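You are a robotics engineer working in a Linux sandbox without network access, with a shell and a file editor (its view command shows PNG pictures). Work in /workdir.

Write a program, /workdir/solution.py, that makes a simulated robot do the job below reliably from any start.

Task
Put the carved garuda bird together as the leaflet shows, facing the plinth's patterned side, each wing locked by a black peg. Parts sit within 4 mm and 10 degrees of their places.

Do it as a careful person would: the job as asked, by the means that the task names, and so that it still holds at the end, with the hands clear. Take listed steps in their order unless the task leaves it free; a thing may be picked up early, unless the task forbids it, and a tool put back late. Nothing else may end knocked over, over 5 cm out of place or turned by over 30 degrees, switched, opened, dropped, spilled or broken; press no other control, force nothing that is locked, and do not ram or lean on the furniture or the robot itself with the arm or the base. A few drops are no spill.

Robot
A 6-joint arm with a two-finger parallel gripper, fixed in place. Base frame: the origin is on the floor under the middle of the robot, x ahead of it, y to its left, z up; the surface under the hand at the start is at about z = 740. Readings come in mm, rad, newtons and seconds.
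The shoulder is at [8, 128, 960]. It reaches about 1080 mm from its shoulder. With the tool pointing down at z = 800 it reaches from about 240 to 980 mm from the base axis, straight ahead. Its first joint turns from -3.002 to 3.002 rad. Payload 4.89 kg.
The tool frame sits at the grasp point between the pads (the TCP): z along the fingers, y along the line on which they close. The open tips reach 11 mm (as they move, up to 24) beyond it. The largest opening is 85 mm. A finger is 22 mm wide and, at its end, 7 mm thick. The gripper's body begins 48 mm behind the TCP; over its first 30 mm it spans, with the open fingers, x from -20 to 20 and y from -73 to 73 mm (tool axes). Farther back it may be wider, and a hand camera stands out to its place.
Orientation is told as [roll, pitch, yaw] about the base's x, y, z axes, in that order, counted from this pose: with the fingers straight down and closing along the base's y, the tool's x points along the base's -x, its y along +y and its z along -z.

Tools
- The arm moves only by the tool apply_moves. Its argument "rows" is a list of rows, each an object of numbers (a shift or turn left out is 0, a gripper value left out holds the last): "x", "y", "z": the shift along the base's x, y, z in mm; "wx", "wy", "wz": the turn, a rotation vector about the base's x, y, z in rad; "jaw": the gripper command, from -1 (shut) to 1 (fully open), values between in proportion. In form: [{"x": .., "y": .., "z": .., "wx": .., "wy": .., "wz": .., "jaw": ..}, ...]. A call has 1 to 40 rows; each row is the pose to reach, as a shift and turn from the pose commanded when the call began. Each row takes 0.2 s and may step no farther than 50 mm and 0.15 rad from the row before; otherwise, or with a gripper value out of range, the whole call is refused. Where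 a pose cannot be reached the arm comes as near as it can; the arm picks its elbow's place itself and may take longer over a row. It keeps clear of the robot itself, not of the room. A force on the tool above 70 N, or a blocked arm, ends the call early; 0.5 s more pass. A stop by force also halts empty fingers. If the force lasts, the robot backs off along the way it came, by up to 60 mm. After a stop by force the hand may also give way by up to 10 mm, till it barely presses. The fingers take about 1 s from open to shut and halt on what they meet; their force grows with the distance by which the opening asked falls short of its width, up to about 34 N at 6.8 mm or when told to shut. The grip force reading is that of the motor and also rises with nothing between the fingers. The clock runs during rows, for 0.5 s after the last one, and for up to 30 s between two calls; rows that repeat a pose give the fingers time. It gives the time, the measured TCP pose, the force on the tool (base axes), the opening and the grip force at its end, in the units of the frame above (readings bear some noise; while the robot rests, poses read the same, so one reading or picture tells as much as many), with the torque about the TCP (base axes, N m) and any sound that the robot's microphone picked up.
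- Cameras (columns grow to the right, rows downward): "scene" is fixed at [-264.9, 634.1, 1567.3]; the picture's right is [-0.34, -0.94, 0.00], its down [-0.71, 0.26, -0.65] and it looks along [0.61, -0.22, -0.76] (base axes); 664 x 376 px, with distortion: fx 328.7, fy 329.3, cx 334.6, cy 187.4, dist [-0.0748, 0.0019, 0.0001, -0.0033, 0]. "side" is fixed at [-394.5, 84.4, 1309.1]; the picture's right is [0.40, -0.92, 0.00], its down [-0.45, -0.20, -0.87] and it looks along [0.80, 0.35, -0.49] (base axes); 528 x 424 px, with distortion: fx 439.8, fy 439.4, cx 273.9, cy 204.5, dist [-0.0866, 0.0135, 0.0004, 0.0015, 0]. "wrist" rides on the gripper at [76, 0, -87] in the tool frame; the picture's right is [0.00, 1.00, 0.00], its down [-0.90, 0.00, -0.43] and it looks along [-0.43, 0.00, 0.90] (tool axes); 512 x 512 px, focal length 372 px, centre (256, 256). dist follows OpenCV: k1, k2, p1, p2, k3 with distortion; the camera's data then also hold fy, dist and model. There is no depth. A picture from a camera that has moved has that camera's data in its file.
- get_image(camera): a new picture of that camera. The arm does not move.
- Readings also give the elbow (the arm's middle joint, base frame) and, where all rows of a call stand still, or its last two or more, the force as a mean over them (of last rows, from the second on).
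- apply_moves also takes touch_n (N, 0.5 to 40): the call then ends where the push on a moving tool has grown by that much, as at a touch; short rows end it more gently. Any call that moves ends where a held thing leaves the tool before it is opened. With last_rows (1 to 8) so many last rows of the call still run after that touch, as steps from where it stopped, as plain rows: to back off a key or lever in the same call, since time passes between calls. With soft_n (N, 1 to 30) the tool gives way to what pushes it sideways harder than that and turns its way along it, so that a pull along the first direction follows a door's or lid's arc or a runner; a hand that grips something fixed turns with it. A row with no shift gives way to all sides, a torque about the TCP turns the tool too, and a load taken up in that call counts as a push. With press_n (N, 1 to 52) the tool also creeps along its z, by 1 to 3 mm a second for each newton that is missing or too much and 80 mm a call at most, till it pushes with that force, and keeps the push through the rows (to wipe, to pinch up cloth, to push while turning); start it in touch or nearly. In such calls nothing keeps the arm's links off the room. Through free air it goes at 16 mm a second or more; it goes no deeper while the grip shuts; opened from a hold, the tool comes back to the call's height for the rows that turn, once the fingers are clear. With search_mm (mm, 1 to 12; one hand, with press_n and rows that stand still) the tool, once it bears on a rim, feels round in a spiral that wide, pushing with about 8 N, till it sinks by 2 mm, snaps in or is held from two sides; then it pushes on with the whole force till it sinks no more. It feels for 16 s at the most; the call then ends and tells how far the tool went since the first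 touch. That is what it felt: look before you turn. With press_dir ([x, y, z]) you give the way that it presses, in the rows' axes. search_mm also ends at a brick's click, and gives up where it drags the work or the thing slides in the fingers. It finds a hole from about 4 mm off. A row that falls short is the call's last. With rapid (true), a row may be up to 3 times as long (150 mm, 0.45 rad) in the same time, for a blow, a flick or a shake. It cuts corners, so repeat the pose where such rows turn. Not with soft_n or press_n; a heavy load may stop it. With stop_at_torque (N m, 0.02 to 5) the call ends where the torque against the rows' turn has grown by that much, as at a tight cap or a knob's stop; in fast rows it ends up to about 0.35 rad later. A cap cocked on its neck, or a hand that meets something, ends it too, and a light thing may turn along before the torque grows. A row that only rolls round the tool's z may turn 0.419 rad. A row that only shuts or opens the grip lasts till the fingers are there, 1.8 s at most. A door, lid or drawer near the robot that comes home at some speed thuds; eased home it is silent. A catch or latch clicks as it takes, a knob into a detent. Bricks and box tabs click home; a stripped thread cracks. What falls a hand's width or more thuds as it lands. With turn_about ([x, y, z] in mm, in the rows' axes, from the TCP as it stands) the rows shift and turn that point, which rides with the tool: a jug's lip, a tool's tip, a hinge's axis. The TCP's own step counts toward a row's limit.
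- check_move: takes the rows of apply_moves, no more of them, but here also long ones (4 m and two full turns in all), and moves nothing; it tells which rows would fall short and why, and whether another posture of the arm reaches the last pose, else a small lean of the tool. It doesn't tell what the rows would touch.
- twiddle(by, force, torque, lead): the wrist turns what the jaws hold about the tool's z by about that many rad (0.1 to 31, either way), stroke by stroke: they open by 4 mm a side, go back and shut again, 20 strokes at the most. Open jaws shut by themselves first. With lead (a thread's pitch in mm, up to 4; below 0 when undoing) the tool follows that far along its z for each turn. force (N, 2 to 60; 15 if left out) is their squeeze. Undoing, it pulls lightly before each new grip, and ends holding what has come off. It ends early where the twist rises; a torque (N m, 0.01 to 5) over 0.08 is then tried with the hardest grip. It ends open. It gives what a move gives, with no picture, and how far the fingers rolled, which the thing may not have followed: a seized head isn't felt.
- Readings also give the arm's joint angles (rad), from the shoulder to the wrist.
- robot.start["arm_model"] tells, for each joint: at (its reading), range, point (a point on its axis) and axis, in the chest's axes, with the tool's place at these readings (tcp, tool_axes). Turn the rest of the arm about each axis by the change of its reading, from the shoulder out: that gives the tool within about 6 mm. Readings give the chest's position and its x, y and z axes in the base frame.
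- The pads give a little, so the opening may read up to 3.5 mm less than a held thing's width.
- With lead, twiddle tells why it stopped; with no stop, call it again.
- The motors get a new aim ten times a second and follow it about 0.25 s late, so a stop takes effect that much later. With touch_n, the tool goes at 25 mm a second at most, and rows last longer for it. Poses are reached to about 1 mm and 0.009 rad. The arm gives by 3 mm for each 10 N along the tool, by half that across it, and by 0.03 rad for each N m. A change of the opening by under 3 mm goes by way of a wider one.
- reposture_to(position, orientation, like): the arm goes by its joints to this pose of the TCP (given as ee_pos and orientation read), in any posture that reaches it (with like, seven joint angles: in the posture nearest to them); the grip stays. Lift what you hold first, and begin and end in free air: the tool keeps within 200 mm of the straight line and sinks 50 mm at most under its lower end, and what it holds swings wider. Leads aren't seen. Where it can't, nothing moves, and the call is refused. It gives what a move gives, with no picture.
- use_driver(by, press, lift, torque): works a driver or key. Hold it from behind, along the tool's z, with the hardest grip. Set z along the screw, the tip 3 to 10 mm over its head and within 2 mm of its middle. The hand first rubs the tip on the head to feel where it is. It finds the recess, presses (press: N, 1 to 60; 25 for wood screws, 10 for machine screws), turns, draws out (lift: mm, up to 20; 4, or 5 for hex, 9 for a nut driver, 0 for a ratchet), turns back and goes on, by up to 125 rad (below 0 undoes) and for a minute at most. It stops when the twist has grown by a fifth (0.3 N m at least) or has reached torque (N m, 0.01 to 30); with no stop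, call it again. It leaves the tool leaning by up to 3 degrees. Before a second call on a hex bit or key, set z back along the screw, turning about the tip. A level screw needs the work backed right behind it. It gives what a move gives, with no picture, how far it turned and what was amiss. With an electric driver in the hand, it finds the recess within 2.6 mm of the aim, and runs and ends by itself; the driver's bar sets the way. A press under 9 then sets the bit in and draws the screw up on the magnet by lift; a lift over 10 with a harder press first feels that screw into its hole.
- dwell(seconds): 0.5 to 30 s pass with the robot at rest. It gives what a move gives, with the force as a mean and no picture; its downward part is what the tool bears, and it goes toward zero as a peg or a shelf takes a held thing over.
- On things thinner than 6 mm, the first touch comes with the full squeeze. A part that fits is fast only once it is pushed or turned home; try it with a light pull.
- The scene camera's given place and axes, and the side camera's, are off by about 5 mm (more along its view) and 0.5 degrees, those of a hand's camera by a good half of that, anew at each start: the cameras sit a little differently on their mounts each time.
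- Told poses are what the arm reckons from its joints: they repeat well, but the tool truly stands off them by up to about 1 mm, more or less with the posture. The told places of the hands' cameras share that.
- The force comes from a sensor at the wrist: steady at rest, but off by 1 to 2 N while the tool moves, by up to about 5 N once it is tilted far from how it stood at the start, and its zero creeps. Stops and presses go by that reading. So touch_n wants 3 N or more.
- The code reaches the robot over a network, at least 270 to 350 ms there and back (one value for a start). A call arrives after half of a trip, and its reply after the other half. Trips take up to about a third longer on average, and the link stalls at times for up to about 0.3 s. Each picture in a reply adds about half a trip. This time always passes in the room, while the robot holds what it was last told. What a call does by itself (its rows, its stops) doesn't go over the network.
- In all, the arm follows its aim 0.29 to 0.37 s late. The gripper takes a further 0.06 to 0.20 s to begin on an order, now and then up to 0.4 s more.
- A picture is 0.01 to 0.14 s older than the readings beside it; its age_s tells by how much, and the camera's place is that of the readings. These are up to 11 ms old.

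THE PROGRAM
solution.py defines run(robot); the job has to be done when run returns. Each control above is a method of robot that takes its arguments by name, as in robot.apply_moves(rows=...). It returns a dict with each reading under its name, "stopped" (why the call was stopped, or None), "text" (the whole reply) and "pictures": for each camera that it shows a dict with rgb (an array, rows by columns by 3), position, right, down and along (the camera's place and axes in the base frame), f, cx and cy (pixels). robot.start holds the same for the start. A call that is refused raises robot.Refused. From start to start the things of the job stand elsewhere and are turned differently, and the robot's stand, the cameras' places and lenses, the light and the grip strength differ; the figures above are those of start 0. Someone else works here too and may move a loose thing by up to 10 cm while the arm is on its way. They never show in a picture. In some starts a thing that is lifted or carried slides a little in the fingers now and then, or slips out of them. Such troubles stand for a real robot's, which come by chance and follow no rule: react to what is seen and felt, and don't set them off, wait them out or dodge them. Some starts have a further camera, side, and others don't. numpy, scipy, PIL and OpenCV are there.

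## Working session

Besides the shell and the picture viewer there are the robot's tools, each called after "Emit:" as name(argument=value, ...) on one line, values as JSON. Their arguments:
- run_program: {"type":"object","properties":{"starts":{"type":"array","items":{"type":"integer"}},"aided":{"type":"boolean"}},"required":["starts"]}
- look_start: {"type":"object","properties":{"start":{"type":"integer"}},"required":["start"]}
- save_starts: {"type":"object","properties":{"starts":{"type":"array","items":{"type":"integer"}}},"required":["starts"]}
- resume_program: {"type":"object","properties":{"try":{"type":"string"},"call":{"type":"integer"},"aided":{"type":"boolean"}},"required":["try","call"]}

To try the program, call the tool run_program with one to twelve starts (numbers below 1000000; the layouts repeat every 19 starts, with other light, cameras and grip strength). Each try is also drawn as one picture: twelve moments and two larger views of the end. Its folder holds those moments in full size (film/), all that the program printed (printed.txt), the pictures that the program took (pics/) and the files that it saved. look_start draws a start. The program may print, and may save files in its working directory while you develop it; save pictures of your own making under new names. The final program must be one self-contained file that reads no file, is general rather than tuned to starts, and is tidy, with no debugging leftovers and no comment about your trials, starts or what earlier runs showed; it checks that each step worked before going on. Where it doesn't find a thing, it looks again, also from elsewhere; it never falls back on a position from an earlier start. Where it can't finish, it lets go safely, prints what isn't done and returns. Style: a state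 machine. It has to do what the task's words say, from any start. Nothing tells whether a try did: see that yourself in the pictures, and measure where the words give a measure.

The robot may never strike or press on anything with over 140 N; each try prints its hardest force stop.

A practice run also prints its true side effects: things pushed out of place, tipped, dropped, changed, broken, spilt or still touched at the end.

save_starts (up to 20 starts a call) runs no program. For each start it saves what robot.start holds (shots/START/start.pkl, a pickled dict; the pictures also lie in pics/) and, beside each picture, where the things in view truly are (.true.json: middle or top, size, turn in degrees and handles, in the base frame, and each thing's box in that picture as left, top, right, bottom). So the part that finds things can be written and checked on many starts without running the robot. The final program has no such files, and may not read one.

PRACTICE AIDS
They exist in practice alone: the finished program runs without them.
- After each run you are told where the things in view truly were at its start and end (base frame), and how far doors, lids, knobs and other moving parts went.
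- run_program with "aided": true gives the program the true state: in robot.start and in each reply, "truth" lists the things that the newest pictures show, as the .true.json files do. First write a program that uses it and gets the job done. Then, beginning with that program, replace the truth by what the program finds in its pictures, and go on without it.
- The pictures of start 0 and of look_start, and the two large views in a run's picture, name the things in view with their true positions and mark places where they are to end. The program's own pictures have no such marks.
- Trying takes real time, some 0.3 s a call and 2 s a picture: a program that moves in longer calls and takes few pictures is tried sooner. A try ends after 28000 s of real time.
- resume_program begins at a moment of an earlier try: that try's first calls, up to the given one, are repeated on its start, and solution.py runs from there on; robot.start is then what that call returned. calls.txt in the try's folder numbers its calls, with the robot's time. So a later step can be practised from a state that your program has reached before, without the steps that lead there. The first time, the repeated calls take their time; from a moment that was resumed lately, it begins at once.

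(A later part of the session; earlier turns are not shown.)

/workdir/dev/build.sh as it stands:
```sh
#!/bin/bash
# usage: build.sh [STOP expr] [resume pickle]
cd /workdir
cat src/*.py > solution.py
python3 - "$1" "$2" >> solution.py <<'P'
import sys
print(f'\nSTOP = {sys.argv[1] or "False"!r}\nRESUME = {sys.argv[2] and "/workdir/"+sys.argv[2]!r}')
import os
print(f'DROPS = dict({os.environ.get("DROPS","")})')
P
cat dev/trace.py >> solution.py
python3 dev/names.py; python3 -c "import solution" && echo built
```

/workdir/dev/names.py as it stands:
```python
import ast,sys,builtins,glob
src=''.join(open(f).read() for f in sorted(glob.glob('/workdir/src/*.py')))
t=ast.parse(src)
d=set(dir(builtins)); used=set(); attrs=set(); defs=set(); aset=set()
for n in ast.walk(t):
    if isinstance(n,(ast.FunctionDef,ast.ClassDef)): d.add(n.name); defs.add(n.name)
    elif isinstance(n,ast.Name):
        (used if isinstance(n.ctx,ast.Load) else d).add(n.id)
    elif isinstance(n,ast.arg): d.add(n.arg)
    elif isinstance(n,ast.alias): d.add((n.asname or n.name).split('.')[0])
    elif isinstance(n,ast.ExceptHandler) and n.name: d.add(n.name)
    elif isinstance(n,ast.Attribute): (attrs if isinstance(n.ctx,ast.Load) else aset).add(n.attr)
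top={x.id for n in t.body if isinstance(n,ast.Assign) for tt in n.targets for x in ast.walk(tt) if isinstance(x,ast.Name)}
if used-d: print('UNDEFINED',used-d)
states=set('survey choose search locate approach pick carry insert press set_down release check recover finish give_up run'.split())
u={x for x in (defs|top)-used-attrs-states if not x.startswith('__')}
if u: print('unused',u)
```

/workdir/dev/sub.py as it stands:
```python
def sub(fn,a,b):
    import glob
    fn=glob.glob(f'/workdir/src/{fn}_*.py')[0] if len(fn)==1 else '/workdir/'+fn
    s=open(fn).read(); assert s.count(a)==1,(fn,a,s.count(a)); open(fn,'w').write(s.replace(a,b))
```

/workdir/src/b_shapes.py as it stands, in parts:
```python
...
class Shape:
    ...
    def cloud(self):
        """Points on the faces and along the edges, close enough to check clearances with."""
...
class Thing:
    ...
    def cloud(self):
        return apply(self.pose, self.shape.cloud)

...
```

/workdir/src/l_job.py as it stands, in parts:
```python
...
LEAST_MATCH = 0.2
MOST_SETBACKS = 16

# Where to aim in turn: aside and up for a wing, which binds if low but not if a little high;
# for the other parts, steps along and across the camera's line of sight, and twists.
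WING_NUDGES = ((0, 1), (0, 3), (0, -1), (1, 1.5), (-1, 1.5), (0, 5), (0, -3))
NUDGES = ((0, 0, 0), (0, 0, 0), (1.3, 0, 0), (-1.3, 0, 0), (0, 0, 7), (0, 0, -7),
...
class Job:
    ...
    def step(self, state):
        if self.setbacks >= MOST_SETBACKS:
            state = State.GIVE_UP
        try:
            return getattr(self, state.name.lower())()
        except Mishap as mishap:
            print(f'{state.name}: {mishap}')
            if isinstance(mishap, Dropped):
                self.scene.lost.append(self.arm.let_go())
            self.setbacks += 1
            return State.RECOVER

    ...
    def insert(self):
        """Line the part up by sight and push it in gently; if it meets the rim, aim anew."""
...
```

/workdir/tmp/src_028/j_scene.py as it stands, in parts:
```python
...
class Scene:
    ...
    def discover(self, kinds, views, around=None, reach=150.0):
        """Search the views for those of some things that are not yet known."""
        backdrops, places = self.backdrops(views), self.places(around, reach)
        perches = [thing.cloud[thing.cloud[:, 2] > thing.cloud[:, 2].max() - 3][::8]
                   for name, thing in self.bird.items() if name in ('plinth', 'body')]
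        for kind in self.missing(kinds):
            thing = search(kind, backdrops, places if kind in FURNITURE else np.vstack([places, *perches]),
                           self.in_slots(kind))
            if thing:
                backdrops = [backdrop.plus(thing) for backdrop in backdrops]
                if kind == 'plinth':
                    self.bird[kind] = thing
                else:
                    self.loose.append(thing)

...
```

```bash
cd /workdir && cat dev/sub.py && cat dev/trace.py && cat dev/sm && rm -rf runs/028_* && df -h . | tail -1
```

```text
def sub(fn,a,b):
    import glob
    fn=glob.glob(f'/workdir/src/{fn}_*.py')[0] if len(fn)==1 else '/workdir/'+fn
    s=open(fn).read(); assert s.count(a)==1,(fn,a,s.count(a)); open(fn,'w').write(s.replace(a,b))


# ---- development trace ----
import sys, time, pickle, os, io, traceback, resource
np.set_printoptions(precision=2, suppress=True, linewidth=200)
cv2.setNumThreads(1)
exec(open('/workdir/dev/tools.py').read())
RNG = np.random.default_rng(); SEEN = set(); NOW = None
class Tap:
    def __init__(s, robot): s.r = robot; s.start = robot.start; s.Refused = robot.Refused; s.n = 0; s.truth = robot.start.get('truth'); s.clock = 0; s.pics = 0
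    def __getattr__(s, name):
        def call(**kw):
            t = time.time()
            pl = JOB.plan and JOB.plan.place
            forced = name == 'apply_moves' and NOW == 'CARRY' and pl and len(kw['rows']) > 8 and len(JOB.scene.bird) not in SEEN
            if forced:
                SEEN.add(len(JOB.scene.bird)); forced = RNG.random() < DROPS.get(pl.kind, 0)
            if forced:
                k = RNG.integers(1, len(kw['rows']) - 1); R = kw['rows']; jaw = min(1., 2 * (JOB.arm.opening + 10) / 85 - 1)
                kw = dict(rows=(R[:k] + [dict(r, jaw=jaw) for r in (R[k:k + 2] + [R[k + 1]] * 3)])[-40:] if k < 36 else R[:35] + [dict(R[34], jaw=jaw)] * 5)
                o = s.r.apply_moves(**kw); s.n += 1; o['stopped'] = 'the held thing left the tool'
                print(f'    #{s.n} FORCED DROP {pl.name} at', o['ee_pos']); return o
            try: o = getattr(s.r, name)(**kw)
            except s.Refused as e:
                s.n += 1; print(f'    #{s.n} {name} REFUSED {e}'); raise
            s.n += 1; s.truth = o.get('truth') or s.truth; s.clock = o.get('clock', s.clock)
            if name == 'apply_moves':
                r = kw['rows'][-1]
                print(f"    #{s.n} move {len(kw['rows'])} {np.round([r[k] for k in 'xyz'],1)} j{r.get('jaw',9):.1f} t{kw.get('touch_n')} -> {o['ee_pos']} F{o['force']} w{o['width']} {o['stopped'] or ''}", *[f'{k}:{v}' for k, v in o.items() if k not in s.start and 'joints allow' not in k and k != 'mean force'])
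            elif name == 'get_image':
                s.pic = o['pictures'][kw['camera']]
            elif name == 'check_move':
                if 'would fall short' in o: 
                    import re; r = kw['rows'][int(re.search(r'row (\d+)', o['text'])[1]) - 1]; A = JOB.arm.aim
                    T = pose(turn([r['wx'], r['wy'], r['wz']])[:3, :3] @ A[:3, :3], A[:3, 3] + [r[k] for k in 'xyz'])
                    print(f'    #{s.n} check q', np.round(joints_for(T), 3).tolist(), o['text'][:200])
            else: print(f'    #{s.n} {name}', o['text'][:200].replace('\n', ' '))
            return o
        return call
def truth_near(kind, p):
    c = [t for t in (TAP.truth or []) if NAMES.get(t['name']) == kind]
    return min(c, key=lambda t: length(np.array(t['centre']) - p)) if c else None
def vs(thing):
    c = apply(thing.pose, TC[thing.kind]); t = truth_near(thing.kind, c)
    return show(thing) + (f" | err {np.round(c - t['centre'], 1)} tyaw {t['yaw']:.0f} ttilt {t['tilt']}" if t else '')
def wrap_fn(owner, name, after):
    f = owner[name] if isinstance(owner, dict) else getattr(owner, name)
    def g(*a, **k):
        t = time.process_time(); o = f(*a, **k); after(o, time.process_time() - t, *a, **k); return o
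    if isinstance(owner, dict): owner[name] = g
    else: setattr(owner, name, g)
def on_look(v, dt, arm, *a, **k):
    v.n = TAP.n; os.makedirs('v', exist_ok=True)
    p = dict(TAP.pic); p['rgb'] = cv2.imencode('.png', p['rgb'], [cv2.IMWRITE_PNG_COMPRESSION, 1])[1]
    dump(dict(pic=p, opening=arm.opening, mount=arm.mount, cast=np.median(arm.casts, axis=0), truth=TAP.truth, job=JOB), f'v/{TAP.n:04d}.pkl')
    print(f'    #{TAP.n} look eye {np.round(v.eye)}')
def on_like(o, dt, thing, B):
    if sys._getframe(2).f_code.co_name in ('<lambda>', 'best_fit'): return
    print(f'      like {o:.2f} [{sys._getframe(2).f_code.co_name}] {vs(thing)}')
def on_best(o, dt, G, *a, **k):
    print(f'      best {o[1]:.2f} [{sys._getframe(2).f_code.co_name} {len(G)}] {vs(o[0])}')
wrap_fn(globals(), 'best_fit', on_best)
def on_sight(o, dt, job, *a, **k):
    o = job.misfit(); pl = job.plan.place; H = job.arm.tool @ job.arm.held.pose; G = nearest_same(pl.kind, job.plan.goal, H)
    g0 = job.arm.held.first; h = job.arm.held.pose
    print(f'  sight {dt:.1f}s out {o[0] - pl.depth:.1f} gap {o[0]:.1f} tipoff {apply(inverse(G) @ H, pl.tip) - pl.tip} ang {o[2] / DEG:.1f} inhand {apply(h, job.plan.grasp.point) - apply(g0, job.plan.grasp.point)} {turn_between(g0, h) / DEG}')
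    for n in {'plinth', pl.parent}: print('      ', vs(job.scene.bird[n]))
def on_plans(o, dt, part, *a, **k):
    print(f'  plans {len(o)} {dt:.1f}s')
    for p in (o[:1] if isinstance(o, list) else []):
        g = p.grasp; print(f'     {p.place and p.place.name} w{g.width} open {g.opening}/{p.opening} lift {g.lift} cost {g.cost:.1f} short {p.short} tcp {g.frame[:3, 3]} z {g.frame[:3, 2]} y {g.frame[:3, 1]} lean {np.arccos(-(part.pose @ g.frame)[2, 2] * .99999) / DEG:.0f}/{np.arccos(-(p.goal @ g.frame)[2, 2] * .99999) / DEG:.0f}')
def on_seated(o, dt, lk, place, *a, **k):
    o, mer = o
    if o: m = lk.scene.misfit(place, o); print(f'  SEATED {place.name} like {mer:.2f} gap {m[0]:.2f} beside {m[1]:.2f} ang {m[2] / DEG:.1f} {vs(o)}')
wrap_fn(Arm, 'look', on_look); wrap_fn(globals(), 'likeness', on_like); wrap_fn(Job, 'sight', on_sight)
wrap_fn(Lookout, 'find_seated', on_seated)
wrap_fn(HeldPart, '__init__', lambda o, dt, h, *a: setattr(h, 'first', h.pose))
wrap_fn(HeldPart, 'track', lambda o, dt, h, b, *a: print(f'      held {o:.2f} {dt:.1f}s {vs(h.at(b.view.tool @ h.pose))}'))
for _n in ('fitting_plans', 'resting_plans'):
    if _n in globals(): wrap_fn(globals(), _n, on_plans)
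def run(robot):
    global TAP, JOB, NOW
    out = sys.stdout; sys.stdout = open('log.txt', 'w', buffering=1)
    TAP = Tap(robot); JOB = job = Job(TAP); state = State.SURVEY; t0 = time.time()
    if RESUME:
        d = undump(RESUME, TAP); JOB = job = d['job']; state = State[d['state']]; TAP.n = d['n']
    try:
        while state is not State.DONE:
            os.makedirs('s', exist_ok=True); dump(dict(job=job, state=state.name, n=TAP.n), f's/{TAP.n:04d}_{state.name}.pkl')
            print(f'== {state.name} {job.part and job.part.kind} #{TAP.n} clock {TAP.clock} cpu {time.process_time():.0f} real {time.time() - t0:.0f}')
            if eval(STOP): break
            NOW = state.name; last, state = state, job.step(state)
            if last.name in ('SURVEY', 'SEARCH', 'CALIBRATE', 'FINISH'):
                D = inverse(CAMERA_MOUNT) @ job.arm.mount; print('  mount', D[:3, 3], turn_between(np.eye(4), D) / DEG, 'missing', job.scene.missing(FURNITURE + PARTS))
                for t in job.scene.things(): print('   HAVE', vs(t))
    except Exception:
        traceback.print_exc(file=sys.stdout); print(traceback.format_exc().splitlines()[-1], file=out)
    msg = f'END {state.name} undone {[p.name for p in job.undone()]} clock {TAP.clock} cpu {time.process_time():.0f} real {time.time() - t0:.0f} MB {resource.getrusage(0).ru_maxrss // 1024}'
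    print(msg); print(msg, file=out); sys.stdout = out
#!/bin/bash
# summary of all starts of a run
for d in /workdir/runs/$1*; do echo "## $(basename $d): $(tail -1 $d/log.txt)"; grep -m1 missing $d/log.txt | sed 's/.*missing/  missing/' | grep -v '\[\]'
awk '{ if (match($0,/#[0-9]+/)) n=substr($0,RSTART,RLENGTH) } /^== /{ if (st=="INSERT" && c>3) print "  " n0, k, "sights", c; if (st=="PRESS" && c>0) print "  " n0, k, "press", c; st=$2;k=$3;n0=$4;c=0; if(st=="SEARCH"||st=="SET_DOWN") print "  " n0, st, k} /^  sight/{c++} /^[A-Z_]+:|Error/{print "  " n, $0}' $d/log.txt | cut -c1-110 | tr '\n' ';' | sed 's/  */ /g'; echo; done
/dev/vda        252G   13G   69G  16% /
```

```bash
cd /workdir && python3 - <<'P'
import sys; sys.path.insert(0,'dev')
from sub import sub
sub('l','''        except Mishap as mishap:
            print(f'{state.name}: {mishap}')
''','''        except SETBACKS as mishap:
            print(f'{state.name}: {mishap}')
''')
sub('l','''        except Mishap as mishap:
            print(f'GIVE_UP: {mishap}')
''','''        except SETBACKS as mishap:
            print(f'GIVE_UP: {mishap}')
''')
sub('l','''MOST_SETBACKS = 16
''','''MOST_SETBACKS = 16

# A fit or a plan that has no solution sets the job back just as a mishap does.
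SETBACKS = (Mishap, ArithmeticError, LookupError, ValueError)
''')
sub('j','''        perches = [thing.cloud[thing.cloud[:, 2] > thing.cloud[:, 2].max() - 3][::8]
                   for name, thing in self.bird.items() if name in ('plinth', 'body')]
''','''        perches = [thing.cloud[thing.cloud[:, 2] > thing.cloud[:, 2].max() - 3][::8]
                   for name, thing in self.bird.items() if name in ('plinth', 'body', 'head')]
''')
sub('dev/trace.py','''def run(robot):
    global TAP, JOB, NOW
''','''SETBACKS = (Mishap,)
def run(robot):
    global TAP, JOB, NOW
''')
P
dev/build.sh "job.setbacks>11"; rm -rf runs/031_start3* runs/031_start4[2-7]
```

```text
unused {'shove'}
built
```

Emit:
run_program(starts=[50,51,52,53,54,55,56,63,65,67,59,60], aided=true)

```text
start 50: the program ran to its end; ended at 25 s after 24 calls; force stops 0; side effects: none; picture: runs/032_start50/film.png
truly, at the start (base frame, mm): bird plinth middle [512.0, 376.0, 754.0], turned -9.0 degrees; carved bird body middle [442.0, 223.0, 768.0], turned -139.0 degrees; bird leg middle [159.0, 620.0, 780.0], turned 28.0 degrees; carved wing middle [816.0, 390.0, 793.0], turned 154.0 degrees; black locking peg middle [100.0, 372.0, 746.0], turned 32.0 degrees; bird leg middle [381.0, 297.0, 780.0], turned -81.0 degrees; carved wing middle [864.0, 262.0, 793.0], turned -26.0 degrees; black locking peg middle [64.0, 552.0, 746.0], turned 80.0 degrees; fan-shaped tail middle [727.0, 322.0, 807.0], turned -26.0 degrees; bird neck middle [256.0, 615.0, 768.0], turned -28.0 degrees; beaked bird head middle [739.0, 185.0, 756.0], turned 47.0 degrees; red crest middle [338.0, 376.0, 773.0], turned -7.0 degrees; leg holder middle [269.0, 427.0, 751.0], turned -7.0 degrees; bird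 leaflet middle [570.0, 634.0, 873.0], turned -14.0 degrees
truly, at the end (base frame, mm): bird plinth middle [512.0, 376.0, 754.0], turned -9.0 degrees; carved bird body middle [442.0, 223.0, 768.0], turned -139.0 degrees; bird leg middle [159.0, 620.0, 780.0], turned 28.0 degrees; carved wing middle [816.0, 390.0, 793.0], turned 154.0 degrees; black locking peg middle [100.0, 372.0, 746.0], turned 32.0 degrees; bird leg middle [381.0, 297.0, 780.0], turned -81.0 degrees; carved wing middle [864.0, 262.0, 793.0], turned -26.0 degrees; black locking peg middle [64.0, 552.0, 746.0], turned 80.0 degrees; fan-shaped tail middle [727.0, 322.0, 807.0], turned -26.0 degrees; bird neck middle [256.0, 615.0, 768.0], turned -28.0 degrees; beaked bird head middle [739.0, 185.0, 756.0], turned 47.0 degrees; red crest middle [338.0, 376.0, 773.0], turned -7.0 degrees; leg holder middle [269.0, 427.0, 751.0], turned -7.0 degrees; bird leaflet middle [570.0, 634.0, 873.0], turned -14.0 degrees
END RECOVER undone ['left leg', 'right leg', 'body', 'left wing', 'right wing', 'left peg', 'right peg', 'tail', 'neck', 'head', 'crest'] clock 23.9 cpu 2 real 20 MB 169

start 51: the program ran to its end; ended at 1175 s after 571 calls; force stops 0; side effects: none; picture: runs/032_start51/film.png
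truly, at the start (base frame, mm): bird plinth middle [405.0, 552.0, 754.0], turned -9.0 degrees; carved bird body middle [330.0, 398.0, 768.0], turned 136.0 degrees; bird leg middle [35.0, 419.0, 780.0], turned 116.0 degrees; carved wing middle [646.0, 514.0, 793.0], turned -179.0 degrees; black locking peg middle [-63.0, 756.0, 746.0], turned -93.0 degrees; bird leg middle [-25.0, 598.0, 780.0], turned 136.0 degrees; carved wing middle [747.0, 421.0, 793.0], turned 1.0 degrees; black locking peg middle [12.0, 497.0, 746.0], turned -100.0 degrees; fan-shaped tail middle [598.0, 413.0, 807.0], turned 1.0 degrees; bird neck middle [171.0, 446.0, 751.0], turned 174.0 degrees; beaked bird head middle [502.0, 371.0, 756.0], turned -173.0 degrees; red crest middle [232.0, 544.0, 773.0], turned -13.0 degrees; leg holder middle [168.0, 603.0, 751.0], turned -13.0 degrees
truly, at the end (base frame, mm): bird plinth middle [404.0, 553.0, 754.0], turned -9.0 degrees; carved bird body middle [406.0, 560.0, 846.0], turned -9.0 degrees; bird leg middle [390.0, 555.0, 791.0], turned -10.0 degrees; carved wing middle [479.0, 552.0, 885.0], turned -9.0 degrees; black locking peg middle [425.0, 561.0, 865.0], turned 107.0 degrees; bird leg middle [420.0, 550.0, 791.0], turned -9.0 degrees; carved wing middle [334.0, 576.0, 885.0], turned 171.0 degrees; black locking peg middle [388.0, 567.0, 865.0], turned 36.0 degrees; fan-shaped tail middle [410.0, 586.0, 915.0], turned -10.0 degrees; bird neck middle [402.0, 540.0, 889.0], turned -9.0 degrees; beaked bird head middle [401.0, 531.0, 922.0], turned -9.0 degrees; red crest middle [402.0, 541.0, 949.0], turned 81.0 degrees; leg holder middle [168.0, 603.0, 751.0], turned -13.0 degrees; bird leaflet middle [419.0, 825.0, 873.0], turned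 -12.0 degrees; wing holder middle [687.0, 465.0, 753.0], turned 1.0 degrees
END DONE undone [] clock 1175.2 cpu 159 real 1052 MB 264

start 52: the program ran to its end; ended at 889 s after 463 calls; force stops 0; side effects: none; picture: runs/032_start52/film.png
truly, at the start (base frame, mm): bird plinth middle [577.0, 54.0, 754.0], turned -54.0 degrees; carved bird body middle [404.0, 8.0, 768.0], turned -11.0 degrees; bird leg middle [331.0, 94.0, 780.0], turned 172.0 degrees; carved wing middle [828.0, -120.0, 793.0], turned 118.0 degrees; black locking peg middle [247.0, 363.0, 746.0], turned 135.0 degrees; bird leg middle [453.0, 421.0, 780.0], turned 84.0 degrees; carved wing middle [791.0, -252.0, 793.0], turned -62.0 degrees; black locking peg middle [560.0, 370.0, 746.0], turned -133.0 degrees; fan-shaped tail middle [716.0, -122.0, 807.0], turned -62.0 degrees; bird neck middle [246.0, 183.0, 768.0], turned 65.0 degrees; beaked bird head middle [541.0, -113.0, 756.0], turned -150.0 degrees; red crest middle [462.0, 130.0, 773.0], turned -47.0 degrees; leg holder middle [442.0, 214.0, 751.0], turned -47.0 degrees; bird leaflet middle [796.0, 211.0, 873.0], turned -56.0 degrees
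truly, at the end (base frame, mm): bird plinth middle [577.0, 54.0, 754.0], turned -54.0 degrees; carved bird body middle [583.0, 58.0, 846.0], turned -54.0 degrees; bird leg middle [568.0, 66.0, 791.0], turned -54.0 degrees; carved wing middle [629.0, 1.0, 885.0], turned -54.0 degrees; black locking peg middle [597.0, 46.0, 865.0], turned 63.0 degrees; bird leg middle [586.0, 42.0, 791.0], turned -55.0 degrees; carved wing middle [544.0, 120.0, 885.0], turned 125.0 degrees; black locking peg middle [576.0, 76.0, 865.0], turned 45.0 degrees; fan-shaped tail middle [604.0, 73.0, 915.0], turned -55.0 degrees; bird neck middle [567.0, 47.0, 889.0], turned 124.0 degrees; beaked bird head middle [559.0, 42.0, 922.0], turned -54.0 degrees; red crest middle [567.0, 48.0, 949.0], turned 36.0 degrees; leg holder middle [442.0, 214.0, 751.0], turned -47.0 degrees; bird leaflet middle [796.0, 211.0, 873.0], turned -56.0 degrees
END DONE undone [] clock 888.8 cpu 113 real 756 MB 271

start 53: the program ran to its end; ended at 53 s after 36 calls; force stops 0; side effects: none; picture: runs/032_start53/film.png
truly, at the start (base frame, mm): bird plinth middle [480.0, 423.0, 754.0], turned -31.0 degrees; carved bird body middle [410.0, 283.0, 768.0], turned 34.0 degrees; bird leg middle [313.0, 309.0, 780.0], turned 137.0 degrees; carved wing middle [749.0, 365.0, 793.0], turned -177.0 degrees; black locking peg middle [258.0, 562.0, 746.0], turned 30.0 degrees; bird leg middle [30.0, 395.0, 780.0], turned -81.0 degrees; carved wing middle [852.0, 275.0, 793.0], turned 3.0 degrees; black locking peg middle [227.0, 628.0, 746.0], turned 153.0 degrees; fan-shaped tail middle [703.0, 262.0, 807.0], turned 3.0 degrees; bird neck middle [294.0, 593.0, 768.0], turned -143.0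 degrees; beaked bird head middle [588.0, 225.0, 756.0], turned -173.0 degrees; red crest middle [275.0, 402.0, 773.0], turned -10.0 degrees; wing holder middle [791.0, 317.0, 753.0], turned 3.0 degrees; bird leaflet middle [543.0, 653.0, 873.0], turned -16.0 degrees
truly, at the end (base frame, mm): bird plinth middle [480.0, 423.0, 754.0], turned -31.0 degrees; carved bird body middle [410.0, 283.0, 768.0], turned 34.0 degrees; bird leg middle [313.0, 309.0, 780.0], turned 137.0 degrees; carved wing middle [749.0, 365.0, 793.0], turned -177.0 degrees; black locking peg middle [258.0, 562.0, 746.0], turned 30.0 degrees; bird leg middle [30.0, 395.0, 780.0], turned -81.0 degrees; carved wing middle [852.0, 275.0, 793.0], turned 3.0 degrees; black locking peg middle [227.0, 628.0, 746.0], turned 153.0 degrees; fan-shaped tail middle [703.0, 262.0, 807.0], turned 3.0 degrees; bird neck middle [294.0, 593.0, 768.0], turned -143.0 degrees; beaked bird head middle [588.0, 225.0, 756.0], turned -173.0 degrees; red crest middle [275.0, 402.0, 773.0], turned -10.0 degrees; wing holder middle [791.0, 317.0, 753.0], turned 3.0 degrees
TypeError: unsupported operand type(s) for *: 'NoneType' and 'float'
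END SURVEY undone ['left leg', 'right leg', 'body', 'left wing', 'right wing', 'left peg', 'right peg', 'tail', 'neck', 'head', 'crest'] clock 52.0 cpu 2 real 33 MB 233

start 54: the program ran to its end; ended at 993 s after 514 calls; force stops 0; side effects: none; picture: runs/032_start54/film.png
truly, at the start (base frame, mm): bird plinth middle [441.0, 517.0, 754.0], turned -9.0 degrees; carved bird body middle [272.0, 367.0, 768.0], turned -23.0 degrees; bird leg middle [94.0, 403.0, 780.0], turned -105.0 degrees; carved wing middle [644.0, 491.0, 793.0], turned -175.0 degrees; black locking peg middle [31.0, 558.0, 759.0], turned -9.0 degrees; bird leg middle [230.0, 713.0, 753.0], turned -23.0 degrees; carved wing middle [750.0, 404.0, 793.0], turned 5.0 degrees; black locking peg middle [25.0, 465.0, 746.0], turned -13.0 degrees; fan-shaped tail middle [601.0, 387.0, 807.0], turned 5.0 degrees; bird neck middle [161.0, 753.0, 768.0], turned -25.0 degrees; beaked bird head middle [463.0, 316.0, 756.0], turned 61.0 degrees; red crest middle [222.0, 545.0, 773.0], turned -9.0 degrees; wing holder middle [687.0, 444.0, 753.0], turned 5.0 degrees
truly, at the end (base frame, mm): bird plinth middle [441.0, 517.0, 754.0], turned -9.0 degrees; carved bird body middle [442.0, 524.0, 846.0], turned -9.0 degrees; bird leg middle [456.0, 515.0, 791.0], turned -9.0 degrees; carved wing middle [515.0, 516.0, 885.0], turned -9.0 degrees; black locking peg middle [425.0, 531.0, 865.0], turned -26.0 degrees; bird leg middle [426.0, 519.0, 791.0], turned -9.0 degrees; carved wing middle [370.0, 539.0, 885.0], turned 171.0 degrees; black locking peg middle [461.0, 525.0, 865.0], turned 69.0 degrees; fan-shaped tail middle [446.0, 550.0, 915.0], turned -9.0 degrees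; bird neck middle [439.0, 504.0, 889.0], turned -11.0 degrees; beaked bird head middle [437.0, 495.0, 922.0], turned -9.0 degrees; red crest middle [439.0, 505.0, 949.0], turned 81.0 degrees; bird leaflet middle [474.0, 780.0, 873.0], turned -10.0 degrees; leg holder middle [155.0, 599.0, 751.0], turned -9.0 degrees; wing holder middle [687.0, 444.0, 753.0], turned 5.0 degrees
END DONE undone [] clock 992.7 cpu 124 real 819 MB 263

start 55: the program ran to its end; ended at 1010 s after 488 calls; force stops 0; side effects: garuda body is still touched; picture: runs/032_start55/film.png
truly, at the start (base frame, mm): bird plinth middle [370.0, 446.0, 754.0], turned -9.0 degrees; carved bird body middle [199.0, 319.0, 768.0], turned 37.0 degrees; bird leg middle [121.0, 299.0, 780.0], turned 65.0 degrees; carved wing middle [657.0, 417.0, 793.0], turned 178.0 degrees; black locking peg middle [17.0, 351.0, 746.0], turned -73.0 degrees; bird leg middle [76.0, 650.0, 780.0], turned 92.0 degrees; carved wing middle [752.0, 318.0, 793.0], turned -2.0 degrees; black locking peg middle [-44.0, 474.0, 745.0], turned -62.0 degrees; fan-shaped tail middle [602.0, 319.0, 807.0], turned -2.0 degrees; bird neck middle [234.0, 388.0, 768.0], turned -170.0 degrees; beaked bird head middle [418.0, 264.0, 756.0], turned 25.0 degrees; red crest middle [169.0, 460.0, 773.0], turned -17.0 degrees; leg holder middle [110.0, 523.0, 751.0], turned -17.0 degrees; bird leaflet middle [441.0, 680.0, 873.0], turned -16.0 degrees
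truly, at the end (base frame, mm): bird plinth middle [458.0, 442.0, 754.0], turned -3.0 degrees; carved bird body middle [441.0, 467.0, 974.0], turned 37.0 degrees; bird leg middle [472.0, 441.0, 791.0], turned -3.0 degrees; carved wing middle [484.0, 522.0, 1019.0], turned 39.0 degrees; black locking peg middle [419.0, 462.0, 989.0], turned 91.0 degrees; bird leg middle [411.0, 434.0, 779.0], turned 46.0 degrees; carved wing middle [369.0, 433.0, 999.0], turned -144.0 degrees; black locking peg middle [339.0, 419.0, 745.0], turned 176.0 degrees; fan-shaped tail middle [602.0, 319.0, 807.0], turned -2.0 degrees; bird neck middle [234.0, 388.0, 768.0], turned -170.0 degrees; beaked bird head middle [418.0, 264.0, 756.0], turned 25.0 degrees; red crest middle [169.0, 460.0, 773.0], turned -17.0 degrees; bird leaflet middle [441.0, 680.0, 873.0], turned -16.0 degrees; wing holder middle [694.0, 365.0, 753.0], turned -2.0 degrees; leg holder middle [110.0, 523.0, 751.0], turned -17.0 degrees
END RECOVER undone ['body', 'left wing', 'right wing', 'left peg', 'right peg', 'tail', 'neck', 'head', 'crest'] clock 1009.3 cpu 143 real 898 MB 282

start 56: the program ran to its end; ended at 854 s after 456 calls; force stops 0; side effects: none; picture: runs/032_start56/film.png
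truly, at the start (base frame, mm): bird plinth middle [412.0, 512.0, 754.0], turned 8.0 degrees; carved bird body middle [329.0, 306.0, 768.0], turned 166.0 degrees; bird leg middle [180.0, 395.0, 780.0], turned 108.0 degrees; carved wing middle [683.0, 449.0, 793.0], turned -176.0 degrees; black locking peg middle [-35.0, 570.0, 746.0], turned -64.0 degrees; bird leg middle [135.0, 337.0, 780.0], turned -127.0 degrees; carved wing middle [789.0, 362.0, 793.0], turned 4.0 degrees; black locking peg middle [104.0, 413.0, 746.0], turned -140.0 degrees; fan-shaped tail middle [641.0, 346.0, 807.0], turned 4.0 degrees; bird neck middle [22.0, 372.0, 768.0], turned 52.0 degrees; beaked bird head middle [571.0, 276.0, 756.0], turned -107.0 degrees; red crest middle [214.0, 437.0, 773.0], turned -27.0 degrees; leg holder middle [167.0, 510.0, 751.0], turned -27.0 degrees
truly, at the end (base frame, mm): bird plinth middle [412.0, 512.0, 754.0], turned 8.0 degrees; carved bird body middle [411.0, 519.0, 846.0], turned 8.0 degrees; bird leg middle [427.0, 514.0, 791.0], turned 7.0 degrees; carved wing middle [338.0, 513.0, 885.0], turned -172.0 degrees; black locking peg middle [429.0, 525.0, 865.0], turned 172.0 degrees; bird leg middle [397.0, 510.0, 791.0], turned 7.0 degrees; carved wing middle [483.0, 533.0, 885.0], turned 8.0 degrees; black locking peg middle [104.0, 413.0, 746.0], turned -140.0 degrees; fan-shaped tail middle [641.0, 346.0, 807.0], turned 4.0 degrees; bird neck middle [22.0, 372.0, 768.0], turned 52.0 degrees; beaked bird head middle [571.0, 276.0, 756.0], turned -107.0 degrees; red crest middle [214.0, 437.0, 773.0], turned -27.0 degrees; yellow paint tin middle [-356.0, 931.0, 765.0], turned 31.0 degrees; blue-skirted little puppet middle [-418.0,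 557.0, 797.0], turned -9.0 degrees; green paint tin middle [-417.0, 966.0, 765.0], turned -9.0 degrees; painted backdrop middle [-480.0, 674.0, 818.0], turned -9.0 degrees
END RECOVER undone ['right peg', 'tail', 'neck', 'head', 'crest'] clock 853.0 cpu 159 real 800 MB 297

start 63: the program ran to its end; ended at 886 s after 460 calls; force stops 0; side effects: none; picture: runs/032_start63/film.png
truly, at the start (base frame, mm): bird plinth middle [512.0, 517.0, 754.0], turned -9.0 degrees; carved bird body middle [384.0, 359.0, 768.0], turned 83.0 degrees; bird leg middle [100.0, 687.0, 780.0], turned -158.0 degrees; carved wing middle [780.0, 508.0, 793.0], turned 155.0 degrees; black locking peg middle [182.0, 778.0, 746.0], turned -115.0 degrees; bird leg middle [131.0, 447.0, 780.0], turned -145.0 degrees; carved wing middle [830.0, 380.0, 793.0], turned -25.0 degrees; black locking peg middle [241.0, 526.0, 767.0], turned 3.0 degrees; fan-shaped tail middle [692.0, 438.0, 807.0], turned -25.0 degrees; bird neck middle [362.0, 460.0, 768.0], turned 16.0 degrees; beaked bird head middle [595.0, 339.0, 756.0], turned 143.0 degrees; red crest middle [340.0, 531.0, 773.0], turned 3.0 degrees
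truly, at the end (base frame, mm): bird plinth middle [512.0, 517.0, 754.0], turned -9.0 degrees; carved bird body middle [513.0, 524.0, 846.0], turned -8.0 degrees; bird leg middle [497.0, 519.0, 791.0], turned -9.0 degrees; carved wing middle [441.0, 538.0, 885.0], turned 172.0 degrees; black locking peg middle [495.0, 531.0, 865.0], turned 116.0 degrees; bird leg middle [527.0, 515.0, 791.0], turned -9.0 degrees; carved wing middle [586.0, 518.0, 885.0], turned -8.0 degrees; black locking peg middle [532.0, 526.0, 865.0], turned -88.0 degrees; fan-shaped tail middle [516.0, 550.0, 915.0], turned 171.0 degrees; bird neck middle [510.0, 504.0, 889.0], turned 82.0 degrees; beaked bird head middle [509.0, 495.0, 922.0], turned -10.0 degrees; red crest middle [510.0, 505.0, 949.0], turned 81.0 degrees; leg holder middle [263.0, 569.0, 751.0], turned 3.0 degrees; bird leaflet middle [543.0, 789.0, 873.0], turned -7.0 degrees; wing holder middle [795.0, 446.0, 753.0], turned -24.0 degrees
END DONE undone [] clock 886.2 cpu 127 real 788 MB 265

start 65: the program ran to its end; ended at 692 s after 375 calls; force stops 0; side effects: none; picture: runs/032_start65/film.png
truly, at the start (base frame, mm): bird plinth middle [432.0, 392.0, 754.0], turned 8.0 degrees; carved bird body middle [312.0, 229.0, 768.0], turned 164.0 degrees; bird leg middle [404.0, 194.0, 780.0], turned 109.0 degrees; carved wing middle [715.0, 355.0, 793.0], turned 179.0 degrees; black locking peg middle [310.0, 488.0, 746.0], turned -130.0 degrees; bird leg middle [7.0, 337.0, 780.0], turned -46.0 degrees; carved wing middle [812.0, 258.0, 793.0], turned -1.0 degrees; black locking peg middle [152.0, 377.0, 767.0], turned -9.0 degrees; fan-shaped tail middle [662.0, 256.0, 807.0], turned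 -1.0 degrees; bird neck middle [240.0, 305.0, 768.0], turned 142.0 degrees; beaked bird head middle [578.0, 205.0, 756.0], turned -79.0 degrees; red crest middle [251.0, 361.0, 773.0], turned -9.0 degrees
truly, at the end (base frame, mm): bird plinth middle [432.0, 392.0, 754.0], turned 8.0 degrees; carved bird body middle [431.0, 399.0, 846.0], turned 7.0 degrees; bird leg middle [447.0, 394.0, 791.0], turned 7.0 degrees; carved wing middle [504.0, 412.0, 885.0], turned 7.0 degrees; black locking peg middle [449.0, 405.0, 865.0], turned -90.0 degrees; bird leg middle [417.0, 389.0, 791.0], turned 7.0 degrees; carved wing middle [359.0, 393.0, 885.0], turned -172.0 degrees; black locking peg middle [152.0, 377.0, 767.0], turned -9.0 degrees; fan-shaped tail middle [662.0, 256.0, 807.0], turned -1.0 degrees; bird neck middle [240.0, 305.0, 768.0], turned 142.0 degrees; beaked bird head middle [578.0, 205.0, 756.0], turned -79.0 degrees; red crest middle [251.0, 361.0, 773.0], turned -9.0 degrees; figure holder middle [-454.0, 509.0, 751.0], turned -9.0 degrees; painted backdrop middle [-445.0, 568.0, 818.0], turned -9.0 degrees; leg holder middle [184.0, 415.0, 751.0], turned -9.0 degrees; yellow paint tin middle [-321.0, 824.0, 765.0], turned 31.0 degrees
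END RECOVER undone ['right peg', 'tail', 'neck', 'head', 'crest'] clock 690.9 cpu 125 real 622 MB 268

start 67: the program ran to its end; ended at 50 s after 33 calls; force stops 0; side effects: none; picture: runs/032_start67/film.png
truly, at the start (base frame, mm): bird plinth middle [623.0, -45.0, 754.0], turned -50.0 degrees; carved bird body middle [414.0, -43.0, 768.0], turned -115.0 degrees; bird leg middle [554.0, 279.0, 780.0], turned 76.0 degrees; carved wing middle [847.0, -225.0, 793.0], turned 134.0 degrees; black locking peg middle [379.0, 202.0, 768.0], turned 49.0 degrees; bird leg middle [329.0, 332.0, 780.0], turned -37.0 degrees; carved wing middle [848.0, -362.0, 793.0], turned -46.0 degrees; black locking peg middle [344.0, 78.0, 746.0], turned 29.0 degrees; fan-shaped tail middle [740.0, -259.0, 807.0], turned -46.0 degrees; bird neck middle [303.0, 208.0, 768.0], turned 48.0 degrees; beaked bird head middle [485.0, -146.0, 756.0], turned 5.0 degrees; red crest middle [521.0, 77.0, 773.0], turned -46.0 degrees
truly, at the end (base frame, mm): bird plinth middle [623.0, -45.0, 754.0], turned -50.0 degrees; carved bird body middle [414.0, -43.0, 768.0], turned -115.0 degrees; bird leg middle [554.0, 279.0, 780.0], turned 76.0 degrees; carved wing middle [847.0, -225.0, 793.0], turned 134.0 degrees; black locking peg middle [379.0, 202.0, 768.0], turned 49.0 degrees; bird leg middle [329.0, 332.0, 780.0], turned -37.0 degrees; carved wing middle [848.0, -362.0, 793.0], turned -46.0 degrees; black locking peg middle [344.0, 78.0, 746.0], turned 29.0 degrees; fan-shaped tail middle [740.0, -259.0, 807.0], turned -46.0 degrees; bird neck middle [303.0, 208.0, 768.0], turned 48.0 degrees; beaked bird head middle [485.0, -146.0, 756.0], turned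 5.0 degrees; red crest middle [521.0, 77.0, 773.0], turned -46.0 degrees; leg holder middle [499.0, 161.0, 751.0], turned -46.0 degrees
TypeError: unsupported operand type(s) for *: 'NoneType' and 'float'
END SURVEY undone ['left leg', 'right leg', 'body', 'left wing', 'right wing', 'left peg', 'right peg', 'tail', 'neck', 'head', 'crest'] clock 48.6 cpu 2 real 31 MB 234

start 59: the program ran to its end; ended at 912 s after 473 calls; force stops 0; side effects: none; picture: runs/032_start59/film.png
truly, at the start (base frame, mm): bird plinth middle [462.0, 542.0, 754.0], turned 6.0 degrees; carved bird body middle [343.0, 406.0, 768.0], turned 115.0 degrees; bird leg middle [207.0, 667.0, 780.0], turned -90.0 degrees; carved wing middle [730.0, 505.0, 793.0], turned 174.0 degrees; black locking peg middle [7.0, 461.0, 746.0], turned -173.0 degrees; bird leg middle [68.0, 711.0, 780.0], turned -129.0 degrees; carved wing middle [819.0, 401.0, 793.0], turned -6.0 degrees; black locking peg middle [281.0, 631.0, 746.0], turned -121.0 degrees; fan-shaped tail middle [670.0, 411.0, 807.0], turned -6.0 degrees; bird neck middle [147.0, 363.0, 768.0], turned 162.0 degrees; beaked bird head middle [568.0, 342.0, 756.0], turned 68.0 degrees; red crest middle [252.0, 505.0, 773.0], turned -6.0 degrees; leg holder middle [182.0, 555.0, 751.0], turned -6.0 degrees
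truly, at the end (base frame, mm): bird plinth middle [462.0, 542.0, 754.0], turned 6.0 degrees; carved bird body middle [461.0, 549.0, 846.0], turned 6.0 degrees; bird leg middle [447.0, 540.0, 791.0], turned 6.0 degrees; carved wing middle [533.0, 562.0, 885.0], turned 7.0 degrees; black locking peg middle [442.0, 551.0, 865.0], turned 107.0 degrees; bird leg middle [477.0, 544.0, 791.0], turned 7.0 degrees; carved wing middle [388.0, 545.0, 885.0], turned -173.0 degrees; black locking peg middle [479.0, 556.0, 865.0], turned -164.0 degrees; fan-shaped tail middle [458.0, 575.0, 915.0], turned 6.0 degrees; bird neck middle [463.0, 529.0, 889.0], turned -84.0 degrees; beaked bird head middle [465.0, 520.0, 922.0], turned 7.0 degrees; red crest middle [464.0, 530.0, 949.0], turned 96.0 degrees; bird leaflet middle [441.0, 789.0, 873.0], turned -11.0 degrees; leg holder middle [182.0, 555.0, 751.0], turned -6.0 degrees; wing holder middle [764.0, 452.0, 753.0], turned -6.0 degrees
END DONE undone [] clock 911.4 cpu 115 real 779 MB 290

start 60: the program ran to its end; ended at 965 s after 497 calls; force stops 0; side effects: none; picture: runs/032_start60/film.png
truly, at the start (base frame, mm): bird plinth middle [582.0, 461.0, 754.0], turned -3.0 degrees; carved bird body middle [394.0, 315.0, 768.0], turned 1.0 degrees; bird leg middle [232.0, 678.0, 780.0], turned 23.0 degrees; carved wing middle [800.0, 367.0, 793.0], turned -160.0 degrees; black locking peg middle [156.0, 411.0, 746.0], turned -19.0 degrees; bird leg middle [352.0, 613.0, 780.0], turned 88.0 degrees; carved wing middle [925.0, 311.0, 793.0], turned 20.0 degrees; black locking peg middle [223.0, 316.0, 746.0], turned -3.0 degrees; fan-shaped tail middle [786.0, 255.0, 807.0], turned 20.0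 degrees; bird neck middle [458.0, 370.0, 768.0], turned -39.0 degrees; beaked bird head middle [618.0, 260.0, 756.0], turned 11.0 degrees; red crest middle [392.0, 432.0, 773.0], turned -9.0 degrees; leg holder middle [325.0, 486.0, 751.0], turned -9.0 degrees; bird leaflet middle [631.0, 648.0, 873.0], turned -22.0 degrees
truly, at the end (base frame, mm): bird plinth middle [582.0, 461.0, 754.0], turned -3.0 degrees; carved bird body middle [583.0, 468.0, 846.0], turned -3.0 degrees; bird leg middle [567.0, 461.0, 791.0], turned -3.0 degrees; carved wing middle [656.0, 468.0, 885.0], turned -3.0 degrees; black locking peg middle [602.0, 470.0, 865.0], turned -160.0 degrees; bird leg middle [597.0, 459.0, 791.0], turned -3.0 degrees; carved wing middle [510.0, 475.0, 885.0], turned 177.0 degrees; black locking peg middle [565.0, 473.0, 865.0], turned 84.0 degrees; fan-shaped tail middle [584.0, 493.0, 915.0], turned -3.0 degrees; bird neck middle [582.0, 448.0, 889.0], turned -5.0 degrees; beaked bird head middle [582.0, 439.0, 922.0], turned -3.0 degrees; red crest middle [582.0, 449.0, 949.0], turned 86.0 degrees; bird leaflet middle [631.0, 648.0, 873.0], turned -22.0 degrees; wing holder middle [858.0, 339.0, 753.0], turned 26.0 degrees; leg holder middle [325.0, 486.0, 751.0], turned -9.0 degrees
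END DONE undone [] clock 964.5 cpu 128 real 833 MB 257
```

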